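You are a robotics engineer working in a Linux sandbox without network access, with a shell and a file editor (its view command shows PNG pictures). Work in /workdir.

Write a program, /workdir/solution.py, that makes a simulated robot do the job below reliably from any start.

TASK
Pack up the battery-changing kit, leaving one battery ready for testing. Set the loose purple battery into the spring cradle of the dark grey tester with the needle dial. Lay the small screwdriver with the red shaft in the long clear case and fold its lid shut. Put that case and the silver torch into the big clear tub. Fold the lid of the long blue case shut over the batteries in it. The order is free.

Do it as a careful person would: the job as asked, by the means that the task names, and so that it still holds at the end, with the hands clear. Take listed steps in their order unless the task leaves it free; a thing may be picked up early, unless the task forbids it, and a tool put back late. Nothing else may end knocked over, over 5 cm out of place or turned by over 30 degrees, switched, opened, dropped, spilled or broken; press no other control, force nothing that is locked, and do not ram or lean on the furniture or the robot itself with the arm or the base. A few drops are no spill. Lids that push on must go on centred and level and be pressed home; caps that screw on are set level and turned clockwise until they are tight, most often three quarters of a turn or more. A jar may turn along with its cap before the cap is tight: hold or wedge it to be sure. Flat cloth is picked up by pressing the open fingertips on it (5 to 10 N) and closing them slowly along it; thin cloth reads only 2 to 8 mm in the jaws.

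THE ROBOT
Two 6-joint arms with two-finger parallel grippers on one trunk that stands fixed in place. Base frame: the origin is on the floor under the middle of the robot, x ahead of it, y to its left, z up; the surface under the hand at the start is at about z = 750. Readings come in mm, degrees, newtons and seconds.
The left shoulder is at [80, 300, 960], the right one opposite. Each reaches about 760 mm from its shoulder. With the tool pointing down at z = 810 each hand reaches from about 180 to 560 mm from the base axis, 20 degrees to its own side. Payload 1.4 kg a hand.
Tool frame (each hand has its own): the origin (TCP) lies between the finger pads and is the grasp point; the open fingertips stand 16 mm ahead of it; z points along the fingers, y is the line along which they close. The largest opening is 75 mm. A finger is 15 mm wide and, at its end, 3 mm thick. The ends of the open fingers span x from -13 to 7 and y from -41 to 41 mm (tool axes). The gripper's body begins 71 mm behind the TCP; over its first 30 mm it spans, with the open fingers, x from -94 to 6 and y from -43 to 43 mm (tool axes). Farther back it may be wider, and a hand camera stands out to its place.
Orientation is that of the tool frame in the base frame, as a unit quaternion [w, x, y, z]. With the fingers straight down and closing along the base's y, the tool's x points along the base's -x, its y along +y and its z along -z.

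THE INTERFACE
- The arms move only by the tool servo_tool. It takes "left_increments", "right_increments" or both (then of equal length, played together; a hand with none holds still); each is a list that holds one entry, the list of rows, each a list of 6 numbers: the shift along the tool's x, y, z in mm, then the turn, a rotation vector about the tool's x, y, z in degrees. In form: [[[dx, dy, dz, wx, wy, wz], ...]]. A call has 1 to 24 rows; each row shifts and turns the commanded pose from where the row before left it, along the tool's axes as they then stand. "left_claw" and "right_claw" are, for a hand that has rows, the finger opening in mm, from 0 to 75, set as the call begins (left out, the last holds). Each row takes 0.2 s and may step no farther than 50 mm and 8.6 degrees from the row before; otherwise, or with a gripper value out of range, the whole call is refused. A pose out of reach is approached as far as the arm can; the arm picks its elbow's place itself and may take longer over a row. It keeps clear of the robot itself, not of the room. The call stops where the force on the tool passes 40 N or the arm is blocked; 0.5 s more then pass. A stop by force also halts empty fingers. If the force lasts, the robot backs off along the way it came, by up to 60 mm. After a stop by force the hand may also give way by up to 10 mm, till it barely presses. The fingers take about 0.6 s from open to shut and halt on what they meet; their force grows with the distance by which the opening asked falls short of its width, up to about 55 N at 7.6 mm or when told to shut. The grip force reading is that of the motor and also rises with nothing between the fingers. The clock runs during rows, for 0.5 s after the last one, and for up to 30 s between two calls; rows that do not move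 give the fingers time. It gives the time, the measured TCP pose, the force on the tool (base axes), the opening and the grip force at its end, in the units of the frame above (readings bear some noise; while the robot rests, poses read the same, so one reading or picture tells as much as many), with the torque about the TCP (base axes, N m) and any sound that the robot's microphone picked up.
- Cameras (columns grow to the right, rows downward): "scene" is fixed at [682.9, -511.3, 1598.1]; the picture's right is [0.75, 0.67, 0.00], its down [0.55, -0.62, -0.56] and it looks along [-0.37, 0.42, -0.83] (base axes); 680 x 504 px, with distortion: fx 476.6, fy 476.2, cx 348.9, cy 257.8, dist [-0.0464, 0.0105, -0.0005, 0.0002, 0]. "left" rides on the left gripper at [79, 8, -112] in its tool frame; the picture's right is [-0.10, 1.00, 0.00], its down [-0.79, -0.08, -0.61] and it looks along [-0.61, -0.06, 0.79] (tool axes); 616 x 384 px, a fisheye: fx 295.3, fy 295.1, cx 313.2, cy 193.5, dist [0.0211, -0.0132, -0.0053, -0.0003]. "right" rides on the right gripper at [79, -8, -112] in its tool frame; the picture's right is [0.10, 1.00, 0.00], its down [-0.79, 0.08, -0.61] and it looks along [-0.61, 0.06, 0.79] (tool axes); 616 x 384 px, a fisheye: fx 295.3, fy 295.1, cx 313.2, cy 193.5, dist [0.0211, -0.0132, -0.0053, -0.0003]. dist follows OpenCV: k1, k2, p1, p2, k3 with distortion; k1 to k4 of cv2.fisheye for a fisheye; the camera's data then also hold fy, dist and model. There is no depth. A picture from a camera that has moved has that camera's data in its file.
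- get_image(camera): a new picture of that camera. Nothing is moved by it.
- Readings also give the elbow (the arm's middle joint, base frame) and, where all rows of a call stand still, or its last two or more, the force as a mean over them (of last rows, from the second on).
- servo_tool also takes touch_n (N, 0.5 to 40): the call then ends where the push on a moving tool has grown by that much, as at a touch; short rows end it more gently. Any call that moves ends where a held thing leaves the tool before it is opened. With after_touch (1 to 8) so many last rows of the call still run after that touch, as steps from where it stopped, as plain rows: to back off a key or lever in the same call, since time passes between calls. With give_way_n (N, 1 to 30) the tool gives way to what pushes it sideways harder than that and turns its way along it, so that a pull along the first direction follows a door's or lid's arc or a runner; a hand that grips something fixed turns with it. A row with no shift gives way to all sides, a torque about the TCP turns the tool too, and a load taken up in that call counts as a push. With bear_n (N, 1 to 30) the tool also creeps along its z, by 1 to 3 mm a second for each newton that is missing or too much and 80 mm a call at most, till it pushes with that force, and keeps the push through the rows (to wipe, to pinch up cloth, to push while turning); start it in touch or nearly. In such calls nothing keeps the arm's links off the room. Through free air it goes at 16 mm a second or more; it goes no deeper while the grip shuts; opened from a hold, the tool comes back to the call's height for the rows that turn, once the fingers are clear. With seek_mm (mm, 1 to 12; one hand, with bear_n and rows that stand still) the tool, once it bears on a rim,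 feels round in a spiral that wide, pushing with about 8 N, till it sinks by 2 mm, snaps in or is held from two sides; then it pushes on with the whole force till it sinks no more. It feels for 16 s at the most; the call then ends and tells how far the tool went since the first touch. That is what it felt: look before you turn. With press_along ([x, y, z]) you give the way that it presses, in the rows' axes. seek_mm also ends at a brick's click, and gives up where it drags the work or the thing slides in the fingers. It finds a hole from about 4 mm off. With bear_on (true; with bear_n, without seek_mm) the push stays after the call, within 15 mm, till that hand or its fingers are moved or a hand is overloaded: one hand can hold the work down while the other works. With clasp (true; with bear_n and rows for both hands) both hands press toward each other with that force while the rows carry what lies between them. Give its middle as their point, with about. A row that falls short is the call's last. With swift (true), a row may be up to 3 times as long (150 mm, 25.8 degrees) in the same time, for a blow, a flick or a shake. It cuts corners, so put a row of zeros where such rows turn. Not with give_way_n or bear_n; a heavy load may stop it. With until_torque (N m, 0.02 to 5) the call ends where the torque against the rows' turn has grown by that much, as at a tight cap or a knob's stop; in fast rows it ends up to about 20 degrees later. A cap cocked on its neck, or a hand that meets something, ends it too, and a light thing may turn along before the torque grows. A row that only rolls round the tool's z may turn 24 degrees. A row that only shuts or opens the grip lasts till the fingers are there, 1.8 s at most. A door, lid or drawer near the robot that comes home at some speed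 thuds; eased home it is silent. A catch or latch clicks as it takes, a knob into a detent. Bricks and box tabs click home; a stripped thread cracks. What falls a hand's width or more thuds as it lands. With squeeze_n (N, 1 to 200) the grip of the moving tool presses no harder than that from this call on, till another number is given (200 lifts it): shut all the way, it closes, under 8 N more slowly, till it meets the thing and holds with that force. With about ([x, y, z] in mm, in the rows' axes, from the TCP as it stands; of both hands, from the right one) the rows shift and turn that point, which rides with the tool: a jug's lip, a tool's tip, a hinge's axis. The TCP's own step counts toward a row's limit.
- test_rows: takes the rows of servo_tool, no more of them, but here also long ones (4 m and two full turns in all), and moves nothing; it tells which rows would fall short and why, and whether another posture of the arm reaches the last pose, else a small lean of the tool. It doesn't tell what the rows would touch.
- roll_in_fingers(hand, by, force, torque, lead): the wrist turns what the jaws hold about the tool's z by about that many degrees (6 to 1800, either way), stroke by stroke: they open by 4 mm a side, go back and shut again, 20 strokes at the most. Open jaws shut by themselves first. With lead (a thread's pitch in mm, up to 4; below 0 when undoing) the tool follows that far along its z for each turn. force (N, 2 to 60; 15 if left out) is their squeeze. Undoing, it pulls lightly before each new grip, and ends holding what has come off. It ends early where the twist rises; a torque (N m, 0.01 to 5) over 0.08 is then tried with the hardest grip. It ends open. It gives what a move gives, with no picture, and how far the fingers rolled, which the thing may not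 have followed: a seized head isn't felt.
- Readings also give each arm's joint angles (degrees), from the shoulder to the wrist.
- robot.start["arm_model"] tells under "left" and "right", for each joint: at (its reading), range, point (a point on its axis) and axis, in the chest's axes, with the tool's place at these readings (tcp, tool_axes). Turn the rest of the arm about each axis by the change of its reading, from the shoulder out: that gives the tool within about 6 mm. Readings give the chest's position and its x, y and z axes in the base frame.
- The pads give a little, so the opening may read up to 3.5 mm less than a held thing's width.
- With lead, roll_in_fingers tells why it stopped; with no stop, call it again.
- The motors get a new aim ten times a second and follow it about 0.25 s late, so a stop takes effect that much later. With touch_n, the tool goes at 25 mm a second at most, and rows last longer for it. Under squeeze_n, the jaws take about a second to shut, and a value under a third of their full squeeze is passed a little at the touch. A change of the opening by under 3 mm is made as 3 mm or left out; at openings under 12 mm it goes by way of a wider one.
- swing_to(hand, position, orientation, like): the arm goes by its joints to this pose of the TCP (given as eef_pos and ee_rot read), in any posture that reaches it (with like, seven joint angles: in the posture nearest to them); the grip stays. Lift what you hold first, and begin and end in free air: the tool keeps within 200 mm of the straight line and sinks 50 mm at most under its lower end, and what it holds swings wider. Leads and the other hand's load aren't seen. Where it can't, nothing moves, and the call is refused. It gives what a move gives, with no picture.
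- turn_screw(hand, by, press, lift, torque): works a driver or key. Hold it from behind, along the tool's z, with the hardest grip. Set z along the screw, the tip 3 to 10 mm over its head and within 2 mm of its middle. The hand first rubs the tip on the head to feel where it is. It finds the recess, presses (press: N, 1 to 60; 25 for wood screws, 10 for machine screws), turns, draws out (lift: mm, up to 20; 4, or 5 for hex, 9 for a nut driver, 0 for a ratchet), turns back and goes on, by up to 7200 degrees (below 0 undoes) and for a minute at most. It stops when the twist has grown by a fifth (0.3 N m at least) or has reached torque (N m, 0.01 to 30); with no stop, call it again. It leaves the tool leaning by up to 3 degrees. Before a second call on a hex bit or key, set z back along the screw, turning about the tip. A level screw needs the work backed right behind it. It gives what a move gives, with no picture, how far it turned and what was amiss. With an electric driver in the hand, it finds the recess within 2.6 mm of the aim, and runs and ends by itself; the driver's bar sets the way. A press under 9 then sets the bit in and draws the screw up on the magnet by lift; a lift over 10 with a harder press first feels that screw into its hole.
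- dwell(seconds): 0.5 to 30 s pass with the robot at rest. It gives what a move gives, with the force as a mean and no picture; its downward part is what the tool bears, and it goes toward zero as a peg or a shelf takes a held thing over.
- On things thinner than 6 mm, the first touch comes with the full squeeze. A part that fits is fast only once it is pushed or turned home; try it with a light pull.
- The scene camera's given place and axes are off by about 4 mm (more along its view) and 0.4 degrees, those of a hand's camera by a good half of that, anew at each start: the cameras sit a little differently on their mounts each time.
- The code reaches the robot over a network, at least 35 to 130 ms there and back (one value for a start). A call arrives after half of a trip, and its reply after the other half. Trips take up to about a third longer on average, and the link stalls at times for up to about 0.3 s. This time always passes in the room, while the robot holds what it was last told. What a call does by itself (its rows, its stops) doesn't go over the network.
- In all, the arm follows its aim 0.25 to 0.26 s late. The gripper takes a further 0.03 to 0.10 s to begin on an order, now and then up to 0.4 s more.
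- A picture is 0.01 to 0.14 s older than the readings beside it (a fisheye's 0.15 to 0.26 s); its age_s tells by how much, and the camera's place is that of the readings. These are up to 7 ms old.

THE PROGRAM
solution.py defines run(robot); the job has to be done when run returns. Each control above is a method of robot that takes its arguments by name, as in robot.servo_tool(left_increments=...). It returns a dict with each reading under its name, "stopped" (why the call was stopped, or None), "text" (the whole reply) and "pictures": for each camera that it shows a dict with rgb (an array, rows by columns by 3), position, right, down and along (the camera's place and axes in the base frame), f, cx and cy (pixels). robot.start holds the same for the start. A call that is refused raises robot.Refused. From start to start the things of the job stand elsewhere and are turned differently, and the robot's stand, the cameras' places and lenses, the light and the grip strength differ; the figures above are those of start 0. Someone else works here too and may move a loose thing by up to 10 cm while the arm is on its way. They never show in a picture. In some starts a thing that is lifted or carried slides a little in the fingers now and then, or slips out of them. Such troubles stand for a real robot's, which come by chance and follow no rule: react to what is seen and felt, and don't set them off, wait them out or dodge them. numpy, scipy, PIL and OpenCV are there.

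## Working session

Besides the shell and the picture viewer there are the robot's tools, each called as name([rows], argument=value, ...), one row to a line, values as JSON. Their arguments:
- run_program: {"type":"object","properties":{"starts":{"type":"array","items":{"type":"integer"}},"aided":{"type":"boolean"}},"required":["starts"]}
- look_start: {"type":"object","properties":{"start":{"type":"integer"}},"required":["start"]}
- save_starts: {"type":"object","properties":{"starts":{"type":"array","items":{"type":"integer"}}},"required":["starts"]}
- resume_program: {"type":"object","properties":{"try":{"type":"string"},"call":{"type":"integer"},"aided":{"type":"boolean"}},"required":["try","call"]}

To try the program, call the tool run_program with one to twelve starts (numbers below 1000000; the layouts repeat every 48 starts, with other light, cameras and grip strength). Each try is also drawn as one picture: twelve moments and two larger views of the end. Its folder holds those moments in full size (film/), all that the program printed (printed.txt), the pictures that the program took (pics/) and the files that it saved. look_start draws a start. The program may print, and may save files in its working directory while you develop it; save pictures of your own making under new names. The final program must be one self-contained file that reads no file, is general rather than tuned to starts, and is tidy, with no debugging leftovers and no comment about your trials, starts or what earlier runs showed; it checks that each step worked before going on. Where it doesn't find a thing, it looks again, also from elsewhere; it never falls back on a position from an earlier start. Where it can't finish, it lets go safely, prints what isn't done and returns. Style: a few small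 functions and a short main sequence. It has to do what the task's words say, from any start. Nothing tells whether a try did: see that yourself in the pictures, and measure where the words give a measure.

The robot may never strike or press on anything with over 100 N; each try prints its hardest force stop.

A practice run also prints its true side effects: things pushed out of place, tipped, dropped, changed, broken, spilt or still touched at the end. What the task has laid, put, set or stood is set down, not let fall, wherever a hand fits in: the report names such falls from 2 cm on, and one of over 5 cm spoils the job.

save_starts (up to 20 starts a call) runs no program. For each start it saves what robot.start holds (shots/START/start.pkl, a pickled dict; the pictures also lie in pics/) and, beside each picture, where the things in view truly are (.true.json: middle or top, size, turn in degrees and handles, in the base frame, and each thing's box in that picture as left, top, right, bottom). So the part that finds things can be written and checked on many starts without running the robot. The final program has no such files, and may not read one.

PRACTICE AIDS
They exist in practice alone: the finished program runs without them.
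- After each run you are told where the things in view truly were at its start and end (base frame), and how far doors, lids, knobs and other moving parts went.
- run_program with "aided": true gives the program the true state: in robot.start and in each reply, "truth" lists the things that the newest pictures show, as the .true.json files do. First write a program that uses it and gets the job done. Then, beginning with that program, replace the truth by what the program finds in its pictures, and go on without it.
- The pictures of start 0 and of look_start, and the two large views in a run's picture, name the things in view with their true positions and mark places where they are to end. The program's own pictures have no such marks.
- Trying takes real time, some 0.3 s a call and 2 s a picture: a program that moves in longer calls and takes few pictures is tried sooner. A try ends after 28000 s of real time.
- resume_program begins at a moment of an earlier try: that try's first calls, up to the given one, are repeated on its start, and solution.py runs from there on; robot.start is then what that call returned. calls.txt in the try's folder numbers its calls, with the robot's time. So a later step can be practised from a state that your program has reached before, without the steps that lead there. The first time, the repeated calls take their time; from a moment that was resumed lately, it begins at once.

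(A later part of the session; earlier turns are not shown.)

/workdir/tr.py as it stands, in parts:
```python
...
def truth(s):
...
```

```bash
cd /workdir; cat src/e_things.py src/f_finding.py
```

```text
# ---------------------------------------------------------------- what the things look like

class Paint(NamedTuple):
    """A colour: its ranges of red, blue and light, and the mix of channels in which its rim shows."""
    low: tuple
    high: tuple
    contrast: tuple


CLEAR = Paint((-0.13, 0.12, -0.6), (0.0, 0.4, 0.7), (-3, -1, 4, 0))
BLUISH = Paint((-0.35, 0.15, -0.7), (-0.08, 0.55, 0.5), (-3, 0, 3, 0))
TEAL = Paint((-0.7, 0.25, -0.8), (-0.22, 0.7, 0.3), (-2, 0, 2, 0))
SILVER = Paint((-0.2, 0.24, -0.8), (-0.04, 0.48, 2), (0, 0, 0, 1.5))
PALE = SILVER._replace(contrast=(-1.5, 0, 1.5, 0))
PURPLE = Paint((0.02, 0.45, -1.3), (0.5, 1.2, 0.4), (0, -1.5, 1.5, 0))
WHITE = Paint((-0.25, 0.2, -0.2), (0.05, 0.5, 2), (0.3, 0.4, 0.3, 0))
RED = Paint((0.25, -0.15, -1.6), (2, 0.5, 0.2), (2, -2, 0, 0))
SLATE = Paint((-0.7, 0.3, -2.2), (-0.1, 1.0, -0.35), (-1, -0.5, 0.5, 0))
YELLOW = Paint((-0.1, -2, -0.8), (0.5, -0.3, 1), (1, 0.5, -1.5, 0))


def rod(*rings):
    """The rings of a round part along x, each given by its x, radius and height."""
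    around = np.linspace(0, 2 * np.pi, 24, endpoint=False)
    return np.vstack([np.c_[x + 0 * around, r * np.cos(around), z + r * np.sin(around)] for x, r, z in rings])


def plate(xs, ys, z, corner=0.0):
    """The rim of a level rectangle with round corners."""
    around = np.radians(np.arange(7.5, 360, 15))
    x, y = np.cos(around), np.sin(around)
    return np.c_[np.where(x > 0, xs[1] - corner, xs[0] + corner) + corner * x,
                 np.where(y > 0, ys[1] - corner, ys[0] + corner) + corner * y, z + 0 * x]


class Kind(NamedTuple):
    """A kind of thing: convex parts with their paints, and points that fill it.

    Its frame stands on the table under its middle, with x along its length.
    """
    parts: list
    bulk: np.ndarray


def hinge(width, height, angle):
    """The pose of a case's lid, turned open about the upper edge of its +y side."""
    return shift([0, width / 2, height]) @ turn(-angle * X) @ shift([0, -width / 2, -height])


def case_kind(paint, length, width, height, angle):
    xs, ys = np.array([-length, length]) / 2, np.array([-width, width]) / 2
    inset, lid = np.array([3, -3]), hinge(width, height, angle)
    tray = np.vstack([plate(xs + inset, ys + inset, 0, 4), plate(xs, ys, height, 6)])
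    cover = apply(lid, np.vstack([plate(xs, ys, height, 6), plate(xs + inset / 2, ys + inset / 2, height + 7, 5)]))
    edge = apply(lid, lattice(xs + 2 * inset, [ys[0], ys[0] + 3], [height, height + 7]))
    parts = [(tray, paint), (cover, paint), (edge, paint)] if angle else [(np.vstack([tray, cover]), paint)]
    return Kind(parts, np.vstack([block((xs[0], ys[0], 0), (xs[1], ys[1], height)),
                                  apply(lid, block((xs[0], ys[0], height), (xs[1], ys[1], height + 8)))]))


BATTERY = Kind([(rod((-25, 7, 7), (9.5, 7, 7)), PURPLE), (rod((9.3, 7, 7), (22.3, 7, 7)), PALE)],
               block((-25, -7, 0), (25, 7, 14)))
TESTER = Kind([(np.vstack([plate((-42.2, 36.4), (-13, 89.3), z, 2) for z in (0, 22.4)]), SLATE),
               (plate((-34.8, 29), (43, 81.7), 22.7), WHITE),
               (np.vstack([plate((-9.6, 3.6), (17.4, 30.6), z, 6.6) for z in (23, 27)]), YELLOW)],
              np.vstack([block((-43, -14, 0), (37, 90, 23)), [[-3, 24, 27]]]))
SCREWDRIVER = Kind([(rod((-64, 6, 6.5), (12, 6, 6.5)), CLEAR), (rod((13, 2.5, 6.5), (56, 2.3, 6.5)), RED)],
                   block((-70, -7, 0), (70, 7, 14)))
TORCH = Kind([(rod((-81, 14, 14), (26, 15, 19.5)), SILVER),
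              (rod((26, 15, 19.5), (44, 21, 20.5), (83, 21.7, 22)), SILVER)],
             np.vstack([block((-84, -15, 0), (26, 15, 35)), block((26, -22, 0), (84, 22, 44))]))
TUB = Kind([(np.vstack([rounded_square(129.4, 132.4, z, 48) for z in (103, 111)] + [rounded_square(108, 111.3, 8, 48)]), BLUISH),
            (rounded_square(69.6, 72, 6, 48), BLUISH)],
           np.vstack([rounded_square(103 + z / 6.5, 107 + z / 6.5, z) for z in range(8, 117, 6)] +
                     [rounded_square(128 + out, 132 + out, z) for out in (0, 6) for z in (104, 110, 116)]))
CLEAR_SIZE, BLUE_SIZE = (212, 68, 19), (200, 74, 20)
CLEAR_OPEN, CLEAR_SHUT = (case_kind(CLEAR, *CLEAR_SIZE, angle) for angle in (95, 0))
BLUE_OPEN, BLUE_SHUT = (case_kind(TEAL, *BLUE_SIZE, angle) for angle in (90, 0))
# ---------------------------------------------------------------- finding things

WORK_AREA = (170, -720), (820, 620)
FLAT = np.eye(6)[[0, 1, 5]]


class Sighting(NamedTuple):
    """A fitted pose, the share of the visible outline that agrees with it, and how much was visible."""
    pose: np.ndarray
    agreement: float
    visible: float


def outline(view, pose, corners, count=64):
    """Points, in the thing's frame, that go round a convex part as the view sees it."""
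    rays = apply(pose, corners) - view.pose[:3, 3]
    along = rays.mean(0) / norm(rays.mean(0))
    across = np.linalg.svd(along[None])[2][1:]
    flat = 1000 * rays @ across.T / (rays @ along)[:, None]
    order = cv2.convexHull(np.float32(flat), returnPoints=False).ravel()
    order = np.append(order, order[0])
    length = np.r_[0, np.cumsum(norm(np.diff(flat[order], axis=0), axis=1))]
    stations = np.linspace(0, length[-1], count, endpoint=False)
    return np.transpose([np.interp(stations, length, column) for column in corners[order].T])


def edge_offsets(view, pose, part, freedoms, reach):
    """For the visible points of a part's outline: how far out the picture's edge lies (pixels, nan
    where there is none), and how the point moves outward with each freedom of the pose."""
    points = outline(view, pose, part[0])
    pixels, *moved = view.project(np.array([apply(pose @ step_pose(step), points) for step in [np.zeros(6), *freedoms]]))
    normals = (np.roll(pixels, 1, 0) - np.roll(pixels, -1, 0))[:, ::-1] * [1, -1]
    normals *= np.sign(np.sum(normals * (pixels - pixels.mean(0)))) / (norm(normals, axis=1, keepdims=True) + 1e-9)
    steps = np.arange(-reach - 1.5, reach + 1.6, 0.5)
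    lines = pixels[:, None] + steps[:, None] * normals[:, None]
    beside = normals[:, None, ::-1] * [1, -1]
    values = np.mean([sample(view.channels, lines + side * beside) for side in (-1, 0, 1)], 0) @ part[1].contrast
    falls = sum(values[:, i:i - 6] - values[:, 6 - i:len(steps) - i] for i in (0, 1, 2)) / 2.5
    clear = sample(view.clear, lines) > 0.9
    falls *= clear[:, :-6] & clear[:, 6:]
    best = 1 + np.argmax((np.minimum(falls, 0.3 + falls / 4) * (1 - (steps[3:-3] / reach) ** 2 / 2))[:, 1:-1], 1)
    before, peak, after = (falls[np.arange(len(best)), best + i] for i in (-1, 0, 1))
    offsets = np.where(peak > 0.12, steps[best + 3] + np.clip(peak_offset(before, peak, after), -1, 1) / 2, np.nan)
    seen = clear[:, abs(steps) < 2.6].all(1)
    return offsets[seen], np.sum((np.array(moved) - pixels) * normals, 2).T[seen]


def fit_outline(kind, pose, views, freedoms=FLAT, reaches=(8, 5, 3, 3)):
    """Moves the pose till the parts' outlines lie on the pictures' edges."""
    for reach in reaches:
        found = [edge_offsets(view, pose, part, freedoms, reach) for view in views for part in kind.parts]
        offsets, slopes = (np.concatenate(column) for column in zip(*found))
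        good, change = np.isfinite(offsets), np.zeros(len(freedoms))
        for tolerance in np.geomspace(reach, reach / 4, 5):
            weighted = slopes[good].T / (1 + ((offsets[good] - slopes[good] @ change) / tolerance) ** 2) ** 2
            change = np.linalg.solve(weighted @ slopes[good] + 0.1 * np.eye(len(change)), weighted @ offsets[good])
        pose = pose @ step_pose(change @ freedoms)
    agreeing = np.sum(abs(offsets - slopes @ change) < 1.5)
    return Sighting(pose, agreeing / max(len(offsets), 1), len(offsets) / 64 / len(kind.parts))


def paint_map(views, paint, cells):
    """For each point, the share of the views in which it shows the paint."""
    hits, looks = 0, 0.3
    for view in views:
        painted = cv2.inRange(view.tints, paint.low, paint.high) / np.float32(255)
        both = sample(np.dstack([painted * view.clear, view.clear]), view.project(cells))
        hits, looks = hits + both[..., 0], looks + both[..., 1]
    return hits / looks


def stencil(corners, yaw, cell):
    """A filter that answers to a part's footprint with nothing of its paint round it."""
    gap = 1 + int(np.ptp(corners[:, 2]) / 6 / cell)
    half = int(norm(corners[:, :2], axis=1).max() / cell) + 2 * gap + 4
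    footprint = apply(turn(yaw * Z), corners)[:, 1::-1] / cell + half
    inside = cv2.fillConvexPoly(np.zeros((2 * half + 1,) * 2, np.float32),
                                cv2.convexHull(np.int32(footprint * 16)), 1, shift=4)
    ring = cv2.dilate(inside, np.ones((4 * gap + 5,) * 2)) - cv2.dilate(inside, np.ones((2 * gap + 1,) * 2))
    return inside / inside.sum() - ring / ring.sum()


def likely_poses(kind, views, area, base, count=4, cell=3.0):
    """The poses at which the parts' paints stand out best."""
    xs, ys = (np.arange(low, high, cell) for low, high in zip(*area))
    yaws = np.arange(0, 360, 6)
    scores = np.zeros((len(yaws), len(xs), len(ys)), np.float32)
    for corners, paint in kind.parts:
        shown = paint_map(views, paint, lattice(xs, ys, [base + corners[:, 2].mean()]).reshape(len(xs), -1, 3))
        scores += [cv2.filter2D(shown, -1, stencil(corners, yaw, cell), borderType=cv2.BORDER_REPLICATE) for yaw in yaws]
    span = int(np.ptp(kind.bulk[:, 1]) / 4 / cell) + 2
    for _ in range(count):
        k, i, j = np.unravel_index(scores.argmax(), scores.shape)
        if scores[k, i, j] > 0.15 * len(kind.parts):
            yield shift([xs[i], ys[j], base]) @ turn(yaws[k] * Z)
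        scores[np.arange(k - 4, k + 5) % len(yaws), max(i - span, 0):i + span + 1, max(j - span, 0):j + span + 1] = 0


def search(kind, views, area=WORK_AREA, base=TABLE):
    """The best sighting of a kind of thing that lies within the area."""
    best = Sighting(np.eye(4), 0, 0)
    for pose in likely_poses(kind, views, area, base):
        nearest = sorted(views, key=lambda view: (sample(view.clear, view.project(pose[None, :3, 3]))[0] < 1,
                                                  norm(view.pose[:3, 3] - pose[:3, 3])))
        best = max(best, fit_outline(kind, pose, nearest[:4]), key=lambda sighting: sighting.agreement)
    return best
```

```bash
cd /workdir; cat dev.py; cat t18.py; cat t9.py; cat solution.py; cat tr.py
```

```text
import glob,pickle,time,sys,json
for f in sorted(glob.glob('/workdir/src/[a-y]_*.py')): exec(compile(open(f).read(),f,'exec'))
from mont import mont
np.set_printoptions(precision=2,suppress=True,linewidth=200)
def bright(i,g=0.7): return np.clip(255*(i/255.)**g,0,255).astype(np.uint8)[...,::-1].copy()
def old_views(run):
    st,sc,log=pickle.load(open(run+'/log.pkl','rb'))
    ch={h:Chain(st,h) for h in ('left','right')}; V=[View(sc['pictures']['scene'])]
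    for h,r,p,c in log:
        k=ch[h]; q,_=k.inverse(camera_pose(p)@inv(k.mount),np.array(r[h+'_joint angles'])[k.used]); qc,_=k.inverse(c,q)
        V.append(View(p,k,q+k.sag(q)-k.PLAY*np.tanh((qc-q)/0.1))); V[-1].q=q; V[-1].lag=qc-q
    return st,list(ch.values()),V
import geo
from tr import truth,start
def onplane(v,uv,z): return geo.onplane(v.lens,v.pose,uv,z)
def button(v,c):
    uv=v.project(np.array(c,float)); H,W=v.red.shape
    if not(10<uv[0]<W-10 and 10<uv[1]<H-10): return None
    m=((v.blue<-0.45)&(v.light>-0.5)).astype(np.uint8); n,l,s,ce=cv2.connectedComponentsWithStats(m)
    ok=[i for i in range(1,n) if s[i,4]>6 and norm(onplane(v,ce[i],c[2])-c)<40]
    if not ok: return None
    i=max(ok,key=lambda i:-v.blue[l==i].min())
    return (onplane(v,ce[i],c[2]-1)-c)[:2]
def calibrated(run):
    st,ch,V=old_views(run); C=Calibration(ch); C.begin(V); return st,ch,V,C
def plane(v,F,xs,ys,z,img=None):
    P=apply(F,lattice(xs,ys,[z])).reshape(len(xs),len(ys),3)
    return sample(v.rgb if img is None else img,v.project(P))
def loadposes(f):
    V=[]
    for l,p in pickle.load(open(f,'rb')): V.append(View(l)); V[-1].pose=p
    return V
def gridded(img,xs,ys,every=5,k=1,lab=10):
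    img=np.ascontiguousarray(img); o=img.copy()
    for i,x in enumerate(xs):
        if abs(x/every-round(x/every))<1e-4:
            cv2.line(o,(0,i*k),(o.shape[1],i*k),(0,255,0),1)
            if round(x)%lab==0: cv2.putText(img,'%d'%round(x),(0,i*k+4),0,0.4,(0,255,255),1); cv2.putText(o,'%d'%round(x),(0,i*k+4),0,0.4,(0,255,255),1)
    for j,y in enumerate(ys):
        if abs(y/every-round(y/every))<1e-4:
            cv2.line(o,(j*k,0),(j*k,o.shape[0]),(0,255,0),1)
            if round(y)%lab==0: cv2.putText(img,'%d'%round(y),(j*k-8,10),0,0.4,(0,255,255),1); cv2.putText(o,'%d'%round(y),(j*k-8,10),0,0.4,(0,255,255),1)
    return cv2.addWeighted(img,0.85,o,0.15,0)
def tomo(V,F,axis,along,us,zs,ch=lambda v:np.log(v.rgb.mean(2)+5)):
    acc=0;cnt=0
    for v in V:
        P=lattice(us,along,zs).reshape(len(us),len(along),len(zs),3) if axis=='y' else lattice(along,us,zs).reshape(len(along),len(us),len(zs),3).transpose(1,0,2,3)
        g=sample(ch(v),v.project(apply(F,P)),np.nan); g=np.nanmedian(g,1).astype(np.float32)
        gz,gu=np.gradient(g.T); e=np.hypot(gu,gz)/abs(us[1]-us[0]); ok=np.isfinite(e); acc=acc+np.sqrt(np.nan_to_num(e)); cnt=cnt+ok
    a=acc/np.maximum(cnt,1); return cv2.cvtColor(np.clip((a-np.percentile(a,5))/(a.max()-np.percentile(a,5))*255,0,255).astype(np.uint8),cv2.COLOR_GRAY2BGR)
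def loadviews(run,f):
    st=pickle.load(open(run+'/log.pkl','rb')); ch={h:Chain(st[0],h) for h in ('left','right')}; L=pickle.load(open(f,'rb')); V=[]
    for (l,p),h in zip(L,[None]+[e[0] for e in st[2]]): V.append(View(l,ch.get(h))); V[-1].pose=p
    return V
KINDS={'doubtful battery':BATTERY,'tester cradle':TESTER,'small screwdriver':SCREWDRIVER,'torch':TORCH,'clear plastic tub':TUB,'clear case':CLEAR_OPEN,'blue case':BLUE_OPEN}
def truepose(t): return flat_pose(*t.get('centre',t.get('top'))[:2],t['yaw'])
def drawn(v,kind,pose,size=200,k=3,im=None):
    c=v.project(apply(pose,kind.bulk.mean(0))); P=np.vstack([v.project(apply(pose,outline(v,pose,p[0],96))) for p in kind.parts])
    lo,hi=P.min(0),P.max(0); c=(lo+hi)/2; k=size/(max(hi-lo)+16)
    M=np.array([[k,0,size/2-k*c[0]],[0,k,size/2-k*c[1]]]); im=cv2.warpAffine(bright(v.rgb*(0.6+0.4*v.clear[...,None])),M,(size,size),flags=cv2.INTER_CUBIC)
    for p in P@M[:,:2].T+M[:,2]: cv2.circle(im,tuple(np.int32(p*16)),12,(0,255,0),-1,cv2.LINE_AA,4)
    return im
from shapefit import *
for s in (0,7,12):
    V=loadviews(f'runs/005_start{s}',f'p005_{s}.pkl'); T=truth(s); W=[V[i] for i in (0,2,9,14,20,25,28,38,41,44,47,50)]
    for n,K in KINDS.items():
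        t=time.time(); r=search(K,W); d=difference(r.pose,truepose(T[n])); print(s,n,d[[0,1,5]],'%.2f %.1f  %.1fs'%(r.agreement,r.visible,time.time()-t))
        if n=='torch': singles(K,[(0,near_views(V,K,r.pose))],[r.pose])
from dev import *
SEC=np.array([(16,-5,5,3),(0,-21,6,5.5),(-20,-41,7,11),(-34,-60,8,16),(-43,-92,9,22),(-60,-92,10,22)])
def tips(views,mount):
    v=views[0]; keep=v.pose; v.pose=mount
    img=np.max([w.rgb[...,0]/np.median(w.rgb[40:140,200:420,0]) for w in views],0)
    out=[]
    for s in (-1,1):
        c=v.project(np.array([5,39*s,16.]))
        P=lattice(np.arange(-22,22,.25),np.arange(-22,30,.25),[0])[:,:2].reshape(176,-1,2)+c
        m=(sample(img,P)<0.72).astype(np.uint8); n,l,st,_=cv2.connectedComponentsWithStats(m)
        if n<2: out.append([np.nan]*2); continue
        p=P[l==1+st[1:,4].argmax()]; p=p[p[:,1]<p[:,1].min()+5]; out.append(p.mean(0))
    v.pose=keep
    return np.array(out)
if __name__=='__main__':
  for h in ('left','right'):
    R=[]
    for s in range(60):
        st=start(s); k=Chain(st,h); v=View(st['pictures'][h]); t=tips([v],k.mount)
        if np.isnan(t).any(): continue
        v.pose=k.mount
        r=least_squares(lambda e:(v.project(np.array([[5,-39,16.],[5,39,16]])+e)-t).ravel(),np.zeros(3)); R.append([*r.x,*r.fun])
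    R=np.array(R); ok=abs(R[:,3:]).max(1)<1.6; print(h,ok.sum(),np.median(R[ok],0),R[ok].mean(0),R[ok].std(0), k.mount[:3,3])
  ims=[]
  for run in ('runs/005_start0','runs/005_start7','runs/005_start12'):
    st,ch,V,C=calibrated(run)
    for k in ch:
        W=[v for v in V if v.chain is k]; res=[]
        for sub in (W[:5],W[5:10],W[10:15]):
            t=tips(sub,k.mount); v=W[0]; keep=v.pose; v.pose=k.mount@step_pose(k.errors[6:12])
            r=least_squares(lambda e:(v.project(np.array([[5,-39,16.],[5,39,16]])+e)-t).ravel(),np.zeros(3)); res.append(r.x); v.pose=keep
        print(run,k.errors[6:12],*res,r.fun)
        v.pose=shift(-r.x)@k.mount@step_pose(k.errors[6:12]); im=cv2.resize(bright(v.rgb,0.5),None,fx=2,fy=2)
        for s in (-1,1):
            for a,b in zip(SEC,SEC[1:]):
                P=np.array([[x,s*(37.5+y),c[0]] for c in (a,b) for x in c[1:3] for y in (0,c[3])])
                cv2.polylines(im,[cv2.convexHull((v.project(P)*2+0.5).astype(np.int32))],True,(0,255,0))
        P=lattice([-92,10],np.linspace(-45,45,9),[-52,-75]); cv2.polylines(im,[cv2.convexHull((v.project(P)*2+0.5).astype(np.int32))],True,(0,255,255))
        ims.append(im[250:,200:1060])
  cv2.imwrite('v/a1.png',mont(ims[:4],2,0.9))
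import numpy as np, cv2
from scipy.spatial.transform import Rotation as Rot
np.set_printoptions(precision=2,suppress=True,linewidth=200)
def T_(R,p):
    T=np.eye(4); T[:3,:3]=R; T[:3,3]=p; return T
def quatR(q): return Rot.from_quat([q[1],q[2],q[3],q[0]]).as_matrix()
def tool_T(r,h): return T_(quatR(r[h+'_ee_rot']),r[h+'_eef_pos'])
def cam_T(p):
    R=np.array([p['right'],p['down'],p['along']],float).T
    U,_,V=np.linalg.svd(R); return T_(U@V,p['position'])
inv=np.linalg.inv
def rv(R): return np.degrees(Rot.from_matrix(R[:3,:3]).as_rotvec())
def Rv(v): return Rot.from_rotvec(np.radians(v)).as_matrix()
def proj(p,T,X):
    X=np.asarray(X,float); c=(X-T[:3,3])@T[:3,:3]
    x,y,z=c[...,0],c[...,1],c[...,2]; d=p['dist']
    if p['model']=='fisheye':
        r=np.hypot(x,y)+1e-12; t=np.arctan2(r,z); t2=t*t
        s=t*(1+t2*(d[0]+t2*(d[1]+t2*(d[2]+t2*d[3]))))/r
        u,v=x*s,y*s
    else:
        a,b=x/z,y/z; r2=a*a+b*b; k=1+r2*(d[0]+r2*(d[1]+r2*d[4]))
        u=a*k+2*d[2]*a*b+d[3]*(r2+2*a*a); v=b*k+d[2]*(r2+2*b*b)+2*d[3]*a*b
    return np.stack([p['f']*u+p['cx'],p['fy']*v+p['cy']],-1)
def rays(p,uv):
    uv=np.asarray(uv,float); d=p['dist']
    a=(uv[...,0]-p['cx'])/p['f']; b=(uv[...,1]-p['cy'])/p['fy']
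    if p['model']=='fisheye':
        r=np.hypot(a,b)+1e-12; t=r.copy()
        for _ in range(8):
            t2=t*t; t=r/(1+t2*(d[0]+t2*(d[1]+t2*(d[2]+t2*d[3]))))
        return np.stack([a/r*np.sin(t),b/r*np.sin(t),np.cos(t)],-1)
    x,y=a.copy(),b.copy()
    for _ in range(8):
        r2=x*x+y*y; k=1+r2*(d[0]+r2*(d[1]+r2*d[4]))
        x,y=(a-2*d[2]*x*y-d[3]*(r2+2*x*x))/k,(b-d[2]*(r2+2*y*y)-2*d[3]*x*y)/k
    v=np.stack([x,y,np.ones_like(x)],-1); return v/np.linalg.norm(v,axis=-1,keepdims=True)
def onplane(p,T,uv,z):
    d=rays(p,uv)@T[:3,:3].T
    return T[:3,3]+d*((z-T[2,3])/d[...,2])[...,None]
class Kin:
    def __init__(s, start, hand):
        m=start['arm_model'][hand]; keep=[i for i,a in enumerate(m['axis']) if np.any(a)]
        s.keep=keep
        C=T_(np.array(start['chest axes']).T,start['chest position'])
        s.at=np.array(m['at'])[keep]; s.range=np.array(m['range'])[keep]
        s.pt=np.array(m['point'])[keep]@C[:3,:3].T+C[:3,3]; s.ax=np.array(m['axis'])[keep]@C[:3,:3].T
        s.ax/=np.linalg.norm(s.ax,axis=1,keepdims=True)
        U,_,V=np.linalg.svd(np.array(m['tool_axes']).T)
        s.T0=C@T_(U@V,m['tcp'])
    def fk(s,q,jac=False):
        T=np.eye(4); P=[];A=[]
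        for p,a,d in zip(s.pt,s.ax,np.radians(q-s.at)):
            P.append(T[:3,:3]@p+T[:3,3]);A.append(T[:3,:3]@a)
            R=cv2.Rodrigues(a*d)[0]; T=T@T_(R,p-R@p)
        T=T@s.T0
        if not jac: return T
        P=np.array(P);A=np.array(A)
        return T,np.vstack([np.cross(A,T[:3,3]-P).T,A.T]),P
    def ik(s,T,q0,n=40):
        q=np.array(q0,float); W=np.array([1,1,1,200,200,200.])
        for _ in range(n):
            F,J,_=s.fk(q,True)
            e=np.r_[T[:3,3]-F[:3,3],cv2.Rodrigues(T[:3,:3]@F[:3,:3].T)[0].ravel()]*W
            if np.linalg.norm(e)<0.05: break
            J=J*W[:,None]; dq=np.degrees(np.linalg.solve(J.T@J+25*np.eye(6),J.T@e))
            q=np.clip(q+dq/max(1,np.abs(dq).max()/20),s.range[:,0],s.range[:,1])
        return q,np.linalg.norm(e)
def down(yaw,tilt=0,towards=0):
    """tool pointing down, yaw 0 = start; tilt leans the fingers toward azimuth 'towards'"""
    a=np.radians(towards)
    return Rv(tilt*np.array([np.sin(a),-np.cos(a),0]))@Rv([0,0,yaw])@np.diag([-1.,1,-1])
import pickle
class Arm:
    def __init__(s,robot,h):
        s.robot=robot; s.h=h; s.r=robot.start; s.k=Kin(robot.start,h); s.cmd=tool_T(robot.start,h)
    @property
    def T(s): return tool_T(s.r,s.h)
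    @property
    def q(s): return np.array(s.r[s.h+'_joint angles'])[s.k.keep]
    def rows(s,rows,claw=None,**kw):
        a={s.h+'_increments':[[list(map(float,r)) for r in rows]]}
        if claw is not None: a[s.h+'_claw']=claw
        s.r=s.robot.servo_tool(**a,**kw)
        for r in rows: s.cmd=s.cmd@T_(Rv(r[3:]),r[:3])
        return s.r
    def go(s,T,step=40,turn=8,claw=None,rest=0,**kw):
        D=inv(s.cmd)@T; w=rv(D); n=int(max(1,np.ceil(np.linalg.norm(D[:3,3])/step),np.ceil(np.linalg.norm(w)/turn)))
        rows=[np.r_[Rv(w*i/n).T@D[:3,3]/n,w/n] for i in range(n)]+[np.zeros(6)]*rest
        for i in range(0,len(rows),24):
            s.rows(rows[i:i+24],claw,**kw)
            if s.r['stopped']: print('STOP',s.r['stopped']); break
        return s.r
    def show(s,tag=''):
        print(tag,'t',s.r['t'],'err',s.T[:3,3]-s.cmd[:3,3],rv(s.T[:3,:3]@s.cmd[:3,:3].T),'q',s.q,'F',s.r[s.h+'_contact_force'],'gap',s.r[s.h+'_finger_gap'],s.r[s.h+'_gripper_force'])
def thing(tr,n,k='centre'):
    return [t for t in tr if t['name']==n and k in t][0]
def go_joint(A,T,claw=None,rest=2):
    q0,_=A.k.ik(A.cmd,A.q); q1,e=A.k.ik(T,q0,80)
    n=1
    while True:
        P=[A.cmd]+[A.k.fk(q0+(q1-q0)*i/n) for i in range(1,n)]+[T]
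        rows=[np.r_[D[:3,3],rv(D)] for D in (inv(a)@b for a,b in zip(P,P[1:]))]
        if max(np.linalg.norm(r[:3]) for r in rows)<45 and max(np.linalg.norm(r[3:]) for r in rows)<8.4: break
        n+=1
    rows+=[np.zeros(6)]*rest
    for i in range(0,len(rows),24):
        A.rows(rows[i:i+24],claw)
        if A.r['stopped']: print('STOP',A.r['stopped']); break
def strip(r):
    return {k:v for k,v in r.items() if k not in('text',)}
def run(robot):
    L=Arm(robot,'left'); R=Arm(robot,'right'); log=[]
    def rec(tag): log.append((tag,L.cmd.copy(),L.T,L.q,L.r['left_contact_force']))
    rng=np.random.default_rng(1)
    T=T_(down(-80,25,0),[620,300,900]); go_joint(L,T); rec('go')
    for d in [[0,0,-1]]*8+[[0,0,1]]*14+[[0,1,0]]*6+[[0,-1,0]]*8+[[1,0,0]]*6+[[-1,0,0]]*6+[[0,0,0]]*2+[[0,0,.01]]*4:
        L.go(T_(np.eye(3),d)@L.cmd); rec(str(d))
    for k in range(3):
        T=T_(down(-80,25,0),np.array([620,300,900])+rng.normal(size=3)*15); L.go(T,step=8); rec('target')
        for i in range(6):
            e=T[:3,3]-L.T[:3,3]; L.go(T_(np.eye(3),e*0.8)@L.cmd,step=np.linalg.norm(e)/3+1e-3); log.append(('fix',T,L.T,L.q,L.r['left_contact_force']))
    pickle.dump(log,open('log.pkl','wb'))
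    glog=[]
    go_joint(L,T_(down(0),[400,330,930]))
    R.go(T_(np.eye(3),[0,0,50])@R.cmd)
    go_joint(R,T_(down(90,30,90),[330,-60,1010]))
    for yaw,claw in ((0,75),(80,75),(-90,75),(-90,0),(0,0)):
        go_joint(L,T_(down(yaw),[330,230,880]),claw=claw,rest=5)
        r=robot.get_image(camera='right'); r2=robot.get_image(camera='left') if claw==0 and yaw==0 else None; glog.append((strip(L.r),r['pictures']['right'],r2))
    pickle.dump(glog,open('glog.pkl','wb'))
import json, pickle, numpy as np
def truth(s):
    out={}
    for c in ('scene','left','right'):
        for t in json.load(open(f'shots/{s}/pics/000_{c}.true.json'))['things']:
            n=t['name']
            if n=='clear case' and 'top' in t: n='clear case in'
            if n=='new battery':
                out.setdefault('nb',{})[tuple(t['centre'])]=t; continue
            out[n]=t
    return out
def start(s): return pickle.load(open(f'shots/{s}/start.pkl','rb'))
```

View /workdir/start0/pics/000_scene.png

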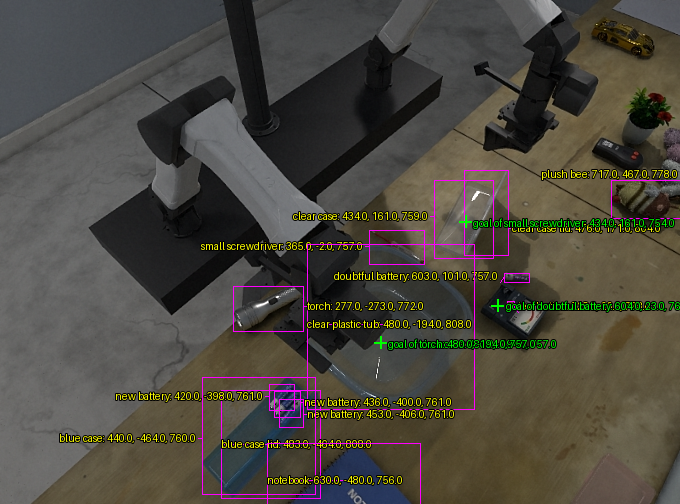

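```bash
cd /workdir; python3 -c "
from tr import *
import json
T=truth(0)
for k,v in T.items(): print(k,v)
print()
import numpy as np
for s in range(48):
    T=truth(s)
    def f(n):
        if n not in T: return '      -        '
        t=T[n]; c=t.get('centre',t.get('top')); return '%4d %4d %4d |'%(c[0],c[1],t['yaw'])
    print('%2d'%s,*[f(n) for n in ('doubtful battery','tester cradle','small screwdriver','clear case','blue case','torch','clear plastic tub')])
"; cat runs/007_start20/calls.txt | head -20; ls runs/007_start20; cat mont.py
```

```text
doubtful battery {'name': 'doubtful battery', 'centre': [603.0, 101.0, 757.0], 'size': [50.0, 14.0, 14.0], 'yaw': -147.0, 'tilt': 0, 'foot_top_z': [750.0, 764.0], 'box': [531, 257, 542, 282]}
tester cradle {'name': 'tester cradle', 'top': [604.0, 23.0, 760.0], 'size': [52.0, 16.0], 'yaw': -90.0}
small screwdriver {'name': 'small screwdriver', 'centre': [365.0, -2.0, 757.0], 'size': [140.0, 14.0, 14.0], 'yaw': -176.0, 'tilt': 0, 'foot_top_z': [750.0, 764.0], 'box': [535, 55, 605, 183]}
clear case in {'name': 'clear case', 'top': [434.0, 161.0, 754.0], 'size': [204.0, 60.0], 'yaw': -77.0}
clear case lid {'name': 'clear case lid', 'centre': [476.0, 171.0, 804.0], 'handles': [[476.0, 171.0, 841.0]], 'moves': 'turns', 'axis': [-0.23, 0.97, 0.0], 'pivot': [468.0, 169.0, 769.0], 'now': 95.0, 'shut_open': [0.0, 95.0], 'box': [560, 207, 646, 268]}
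clear case {'name': 'clear case', 'centre': [434.0, 161.0, 759.0], 'size': [212.0, 68.0, 19.0], 'yaw': -77.0, 'tilt': 0, 'foot_top_z': [750.0, 769.0], 'box': [560, 161, 644, 224]}
clear plastic tub {'name': 'clear plastic tub', 'centre': [480.0, -194.0, 808.0], 'size': [269.0, 279.0, 116.0], 'yaw': -90.0, 'tilt': 0, 'foot_top_z': [750.0, 866.0], 'box': [265, 64, 582, 349]}
torch {'name': 'torch', 'centre': [277.0, -273.0, 772.0], 'size': [167.0, 44.0, 44.0], 'yaw': -105.0, 'tilt': 0, 'foot_top_z': [750.0, 794.0], 'handles': [[282.0, -250.0, 768.0]], 'box': [247, -102, 481, 32]}
blue case lid {'name': 'blue case lid', 'centre': [483.0, -464.0, 808.0], 'handles': [[480.0, -464.0, 849.0]], 'moves': 'turns', 'axis': [0.0, 1.0, 0.0], 'pivot': [478.0, -464.0, 770.0], 'now': 90.0, 'shut_open': [0.0, 95.0], 'box': [37, 158, 219, 234]}
nb {(420.0, -398.0, 761.0): {'name': 'new battery', 'centre': [420.0, -398.0, 761.0], 'size': [50.0, 14.0, 14.0], 'yaw': -88.0, 'tilt': 7, 'foot_top_z': [753.0, 769.0], 'box': [175, 105, 232, 128]}, (436.0, -400.0, 761.0): {'name': 'new battery', 'centre': [436.0, -400.0, 761.0], 'size': [50.0, 14.0, 14.0], 'yaw': -91.0, 'tilt': 7, 'foot_top_z': [753.0, 769.0], 'box': [175, 120, 230, 145]}, (453.0, -406.0, 761.0): {'name': 'new battery', 'centre': [453.0, -406.0, 761.0], 'size': [50.0, 14.0, 14.0], 'yaw': 94.0, 'tilt': 7, 'foot_top_z': [753.0, 769.0], 'box': [170, 139, 223, 158]}}
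blue case {'name': 'blue case', 'centre': [440.0, -464.0, 760.0], 'size': [200.0, 74.0, 20.0], 'yaw': -90.0, 'tilt': 0, 'foot_top_z': [750.0, 770.0], 'box': [54, 72, 243, 182]}
notebook {'name': 'notebook', 'centre': [630.0, -480.0, 756.0], 'size': [155.0, 210.0, 13.0], 'yaw': -6.0, 'tilt': 0, 'foot_top_z': [750.0, 763.0], 'box': [86, 201, 242, 294]}
test button {'name': 'test button', 'centre': [628.0, 26.0, 773.0], 'handles': [[628.0, 26.0, 777.0]], 'moves': 'slides', 'axis': [0.0, 0.0, -1.0], 'now': -0.0, 'shut_open': [0.0, 3.0], 'box': [497, 285, 507, 294]}
plush bee {'name': 'plush bee', 'centre': [717.0, 467.0, 778.0], 'corners': [[773.0, 486.0, 777.0], [662.0, 489.0, 759.0], [665.0, 440.0, 761.0], [756.0, 443.0, 775.0]], 'top_z': 814.0, 'box': [577, 274, 616, 328]}

 0  603  101 -147 |  604   23  -90 |  365   -2 -176 |  434  161  -77 |  440 -464  -90 |  277 -273 -105 |  480 -194  -90 |
 1  548  366   98 |  554  212  -90 |  232  246   94 |  366  250   58 |  390 -275  -90 |  250   -3   90 |  430   -5  -90 |
 2  597  215 -172 |  654  106  -90 |  372  181   69 |  487  257  -80 |  490 -381  -90 |  314 -159   84 |  587 -113   88 |
 3  478  113  160 |  604   80  -90 |  264  170   74 |  389  206  -84 |  440 -407  -90 |  292 -289  -96 |  507 -127   88 |
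 4  709  162  178 |  654  -13  -90 |  401  -96  129 |  431  119  -68 |  490 -500  -90 |  410 -276   98 |  642 -234    0 |
 5  556  414   77 |  654  301  -90 |  340  357   75 |  492  329 -175 |  490 -186  -90 |  329   44   72 |  612   75   86 |
 6  592  212  136 |  604   50  -90 |  266  118 -106 |  380  154  -90 |  440 -437  -90 |  290 -203  -83 |  535 -150   -1 |
 7  629  302  158 |  604  184  -90 |  294  148   82 |  456  273  178 |  440 -303  -90 |  280 -140  113 |  514  -20 -177 |
 8  607  369  -88 |  554  148  -90 |  354   98  175 |  395  238   95 |  390 -339  -90 |  228  -56   73 |  430  -69  -90 |
 9  515  384   61 |  554  292  -90 |  240  350   68 |  368  351   79 |  390 -195  -90 |  212  110  -89 |  516   71  176 |
10  621  303 -149 |  654   96  -90 |  429  110  -83 |  433  238 -177 |  490 -391  -90 |  330 -148 -109 |  530 -121  -90 |
11  652  185    5 |  604   13  -90 |  305   -6   89 |  479  126 -103 |  440 -474  -90 |  284 -299  103 |  562 -192  173 |
12  454  373  -30 |  604  191  -90 |  284  277  -66 |  466  207   30 |  440 -296  -90 |  290 -100   92 |  480  -26  -90 |
13  600  284   47 |  604   44  -90 |  365  -58 -112 |  425  129  -47 |  440 -443  -90 |  354 -232  -73 |  558 -163  180 |
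14  577  233  -52 |  604   62  -90 |  302   11 -124 |  446  125 -116 |  440 -425  -90 |  304 -280   73 |  549 -145 -179 |
15  583  297    1 |  554   71  -90 |  301  105  -69 |  420  164  -90 |  390 -416  -90 |  240 -206  -90 |  498 -145 -177 |
16  513  342  157 |  604  121  -90 |  301  151    9 |  472  188   63 |  440 -366  -90 |  290 -156  -90 |  475  -99  175 |
17  554  182   18 |  604   68  -90 |  297  208   97 |  457   89 -170 |  440 -419  -90 |  275 -297   78 |  480 -149  -90 |
18  506  205  -71 |  604   39  -90 |  310  131   88 |  408  115  105 |  440 -448  -90 |  275 -161  -93 |  529 -180   96 |
19  392  428 -143 |  554  316  -90 |  214  214   69 |  377  331  -10 |  390 -171  -90 |  240   39  -90 |  427  119   88 |
20  698  322  108 |  654  181  -90 |  323  254  -86 |  496  245   32 |  490 -306  -90 |  331 -112   93 |  622  -41 -176 |
21  593  226  178 |  554   86  -90 |  347   59 -176 |  413  172   15 |  390 -401  -90 |  237 -153   94 |  418 -151  -90 |
22  523  213  121 |  604   17  -90 |  298   64  -87 |  406   51  112 |  440 -470  -90 |  322 -212  -96 |  510 -213   90 |
23  658  276 -110 |  627  147  -90 |  318  162  -75 |  463  194  -47 |  463 -340  -90 |  315  -89  -89 |  503  -70  -90 |
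24  617  230 -114 |  604   42  -90 |  274   -5   82 |  381  101  -88 |  440 -445  -90 |  282 -275  -76 |  511 -165   -2 |
25  626  275 -116 |  604   43  -90 |  373  131 -179 |  443   49  164 |  440 -444  -90 |  290 -234  -90 |  480 -174  -90 |
26  669  305  122 |  604  137  -90 |  280  218   76 |  457  224  -59 |  440 -350  -90 |  267 -232  100 |  511  -94   91 |
27  514  227   97 |  554   31  -90 |  213  -31  108 |  394  105  172 |  390 -456  -90 |  232 -309   83 |  438 -181  -80 |
28  571  310   11 |  604  110  -90 |  267   92  104 |  436  246  132 |  440 -377  -90 |  283 -100  102 |  496 -107 -173 |
29  623  347 -129 |  554  253  -90 |  216  244  108 |  409  267   -3 |  390 -234  -90 |  240  -24  -90 |  424   26   90 |
30  618  239 -132 |  604  118  -90 |  284  218 -108 |  480  221   68 |  440 -369  -90 |  288 -215  126 |  520  -93   -3 |
31  634  372 -139 |  604  137  -90 |  275  268  118 |  479  223  -84 |  440 -350  -90 |  290 -140  -90 |  548  -81   83 |
32  403  191   -2 |  554   81  -90 |  229  150  -70 |  389  103    9 |  390 -406  -90 |  265 -218   -2 |  560 -130  -82 |
33  586  215  107 |  654   83  -90 |  335  206   80 |  480  108   10 |  490 -404  -90 |  332 -265  -77 |  537 -121  177 |
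34  586  380  166 |  604  204  -90 |  294  162 -111 |  477  258  103 |  440 -283  -90 |  282  -41   93 |  480  -13  -90 |
35  568  324  165 |  554  116  -90 |  237  135  101 |  382  215  116 |  390 -371  -90 |  249 -183 -110 |  468 -108   95 |
36  694  221   38 |  604   88  -90 |  285   51   60 |  494  210 -107 |  440 -399  -90 |  300 -195  -91 |  480 -129  -90 |
37  646  253   75 |  604   44  -90 |  269  178 -112 |  430  212  -85 |  440 -443  -90 |  296 -146  -77 |  588 -168   11 |
38  669  171   56 |  654   76  -90 |  347  150  -89 |  487  179 -177 |  490 -411  -90 |  344  -84  -68 |  581 -137  -95 |
39  608  420  -50 |  654  281  -90 |  344  192   72 |  458  386   30 |  490 -206  -90 |  340    4  -90 |  575   66 -180 |
40  645  272  160 |  654  138  -90 |  336  139  -98 |  483  171  -14 |  490 -349  -90 |  340 -139  -90 |  530  -63  -85 |
41  601  218  141 |  554   34  -90 |  306  135  -87 |  426  192 -101 |  390 -453  -90 |  212 -186  -84 |  429 -170    2 |
42  694   57  -45 |  654  -45  -90 |  320  -86 -115 |  544   68   69 |  490 -532  -90 |  321 -425  100 |  598 -238    1 |
43  584  240   -5 |  604  168  -90 |  417  146  166 |  401  297  176 |  440 -319  -90 |  290 -109  -90 |  490  -41   96 |
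44  644  367    1 |  604  158  -90 |  294   85 -124 |  450  234  111 |  440 -329  -90 |  275 -187   87 |  514  -63    3 |
45  653  196 -163 |  604   84  -90 |  346   63 -170 |  431  205 -125 |  440 -403  -90 |  280 -252  -96 |  488 -109   -1 |
46  449  289 -167 |  554  153  -90 |  271  300 -145 |  400  186    0 |  390 -334  -90 |  304 -108  -84 |  510  -52   81 |
47  663  173  111 |  604   61  -90 |  295   43  120 |  449  120 -125 |  440 -426  -90 |  324 -303 -123 |  544 -162   91 |
1 3.0 s servo_tool
2 3.8 s servo_tool
3 4.7 s servo_tool
4 5.5 s servo_tool
5 6.3 s servo_tool
6 7.2 s servo_tool
7 8.0 s servo_tool
8 8.8 s servo_tool
9 9.7 s servo_tool
10 10.5 s servo_tool
11 11.3 s servo_tool
12 12.1 s servo_tool
13 12.9 s servo_tool
14 13.8 s servo_tool
15 14.6 s servo_tool
16 15.5 s servo_tool
17 16.3 s servo_tool
18 17.1 s servo_tool
19 17.9 s servo_tool
20 18.8 s servo_tool
calls.txt
film
film.png
glog.pkl
log.pkl
pics
printed.txt
solution.py
import sys, cv2, numpy as np
def mont(ims, cols, scale=1.0, labels=None):
    h=max(i.shape[0] for i in ims); w=max(i.shape[1] for i in ims)
    rows=(len(ims)+cols-1)//cols
    out=np.zeros((rows*h,cols*w,3),np.uint8)
    for k,i in enumerate(ims):
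        i=i.copy()
        if labels: cv2.putText(i,str(labels[k]),(5,20),0,0.6,(0,255,255),1,cv2.LINE_AA)
        out[(k//cols)*h:(k//cols)*h+i.shape[0],(k%cols)*w:(k%cols)*w+i.shape[1]]=i
    if scale!=1: out=cv2.resize(out,None,fx=scale,fy=scale,interpolation=cv2.INTER_AREA if scale<1 else cv2.INTER_CUBIC)
    return out
```

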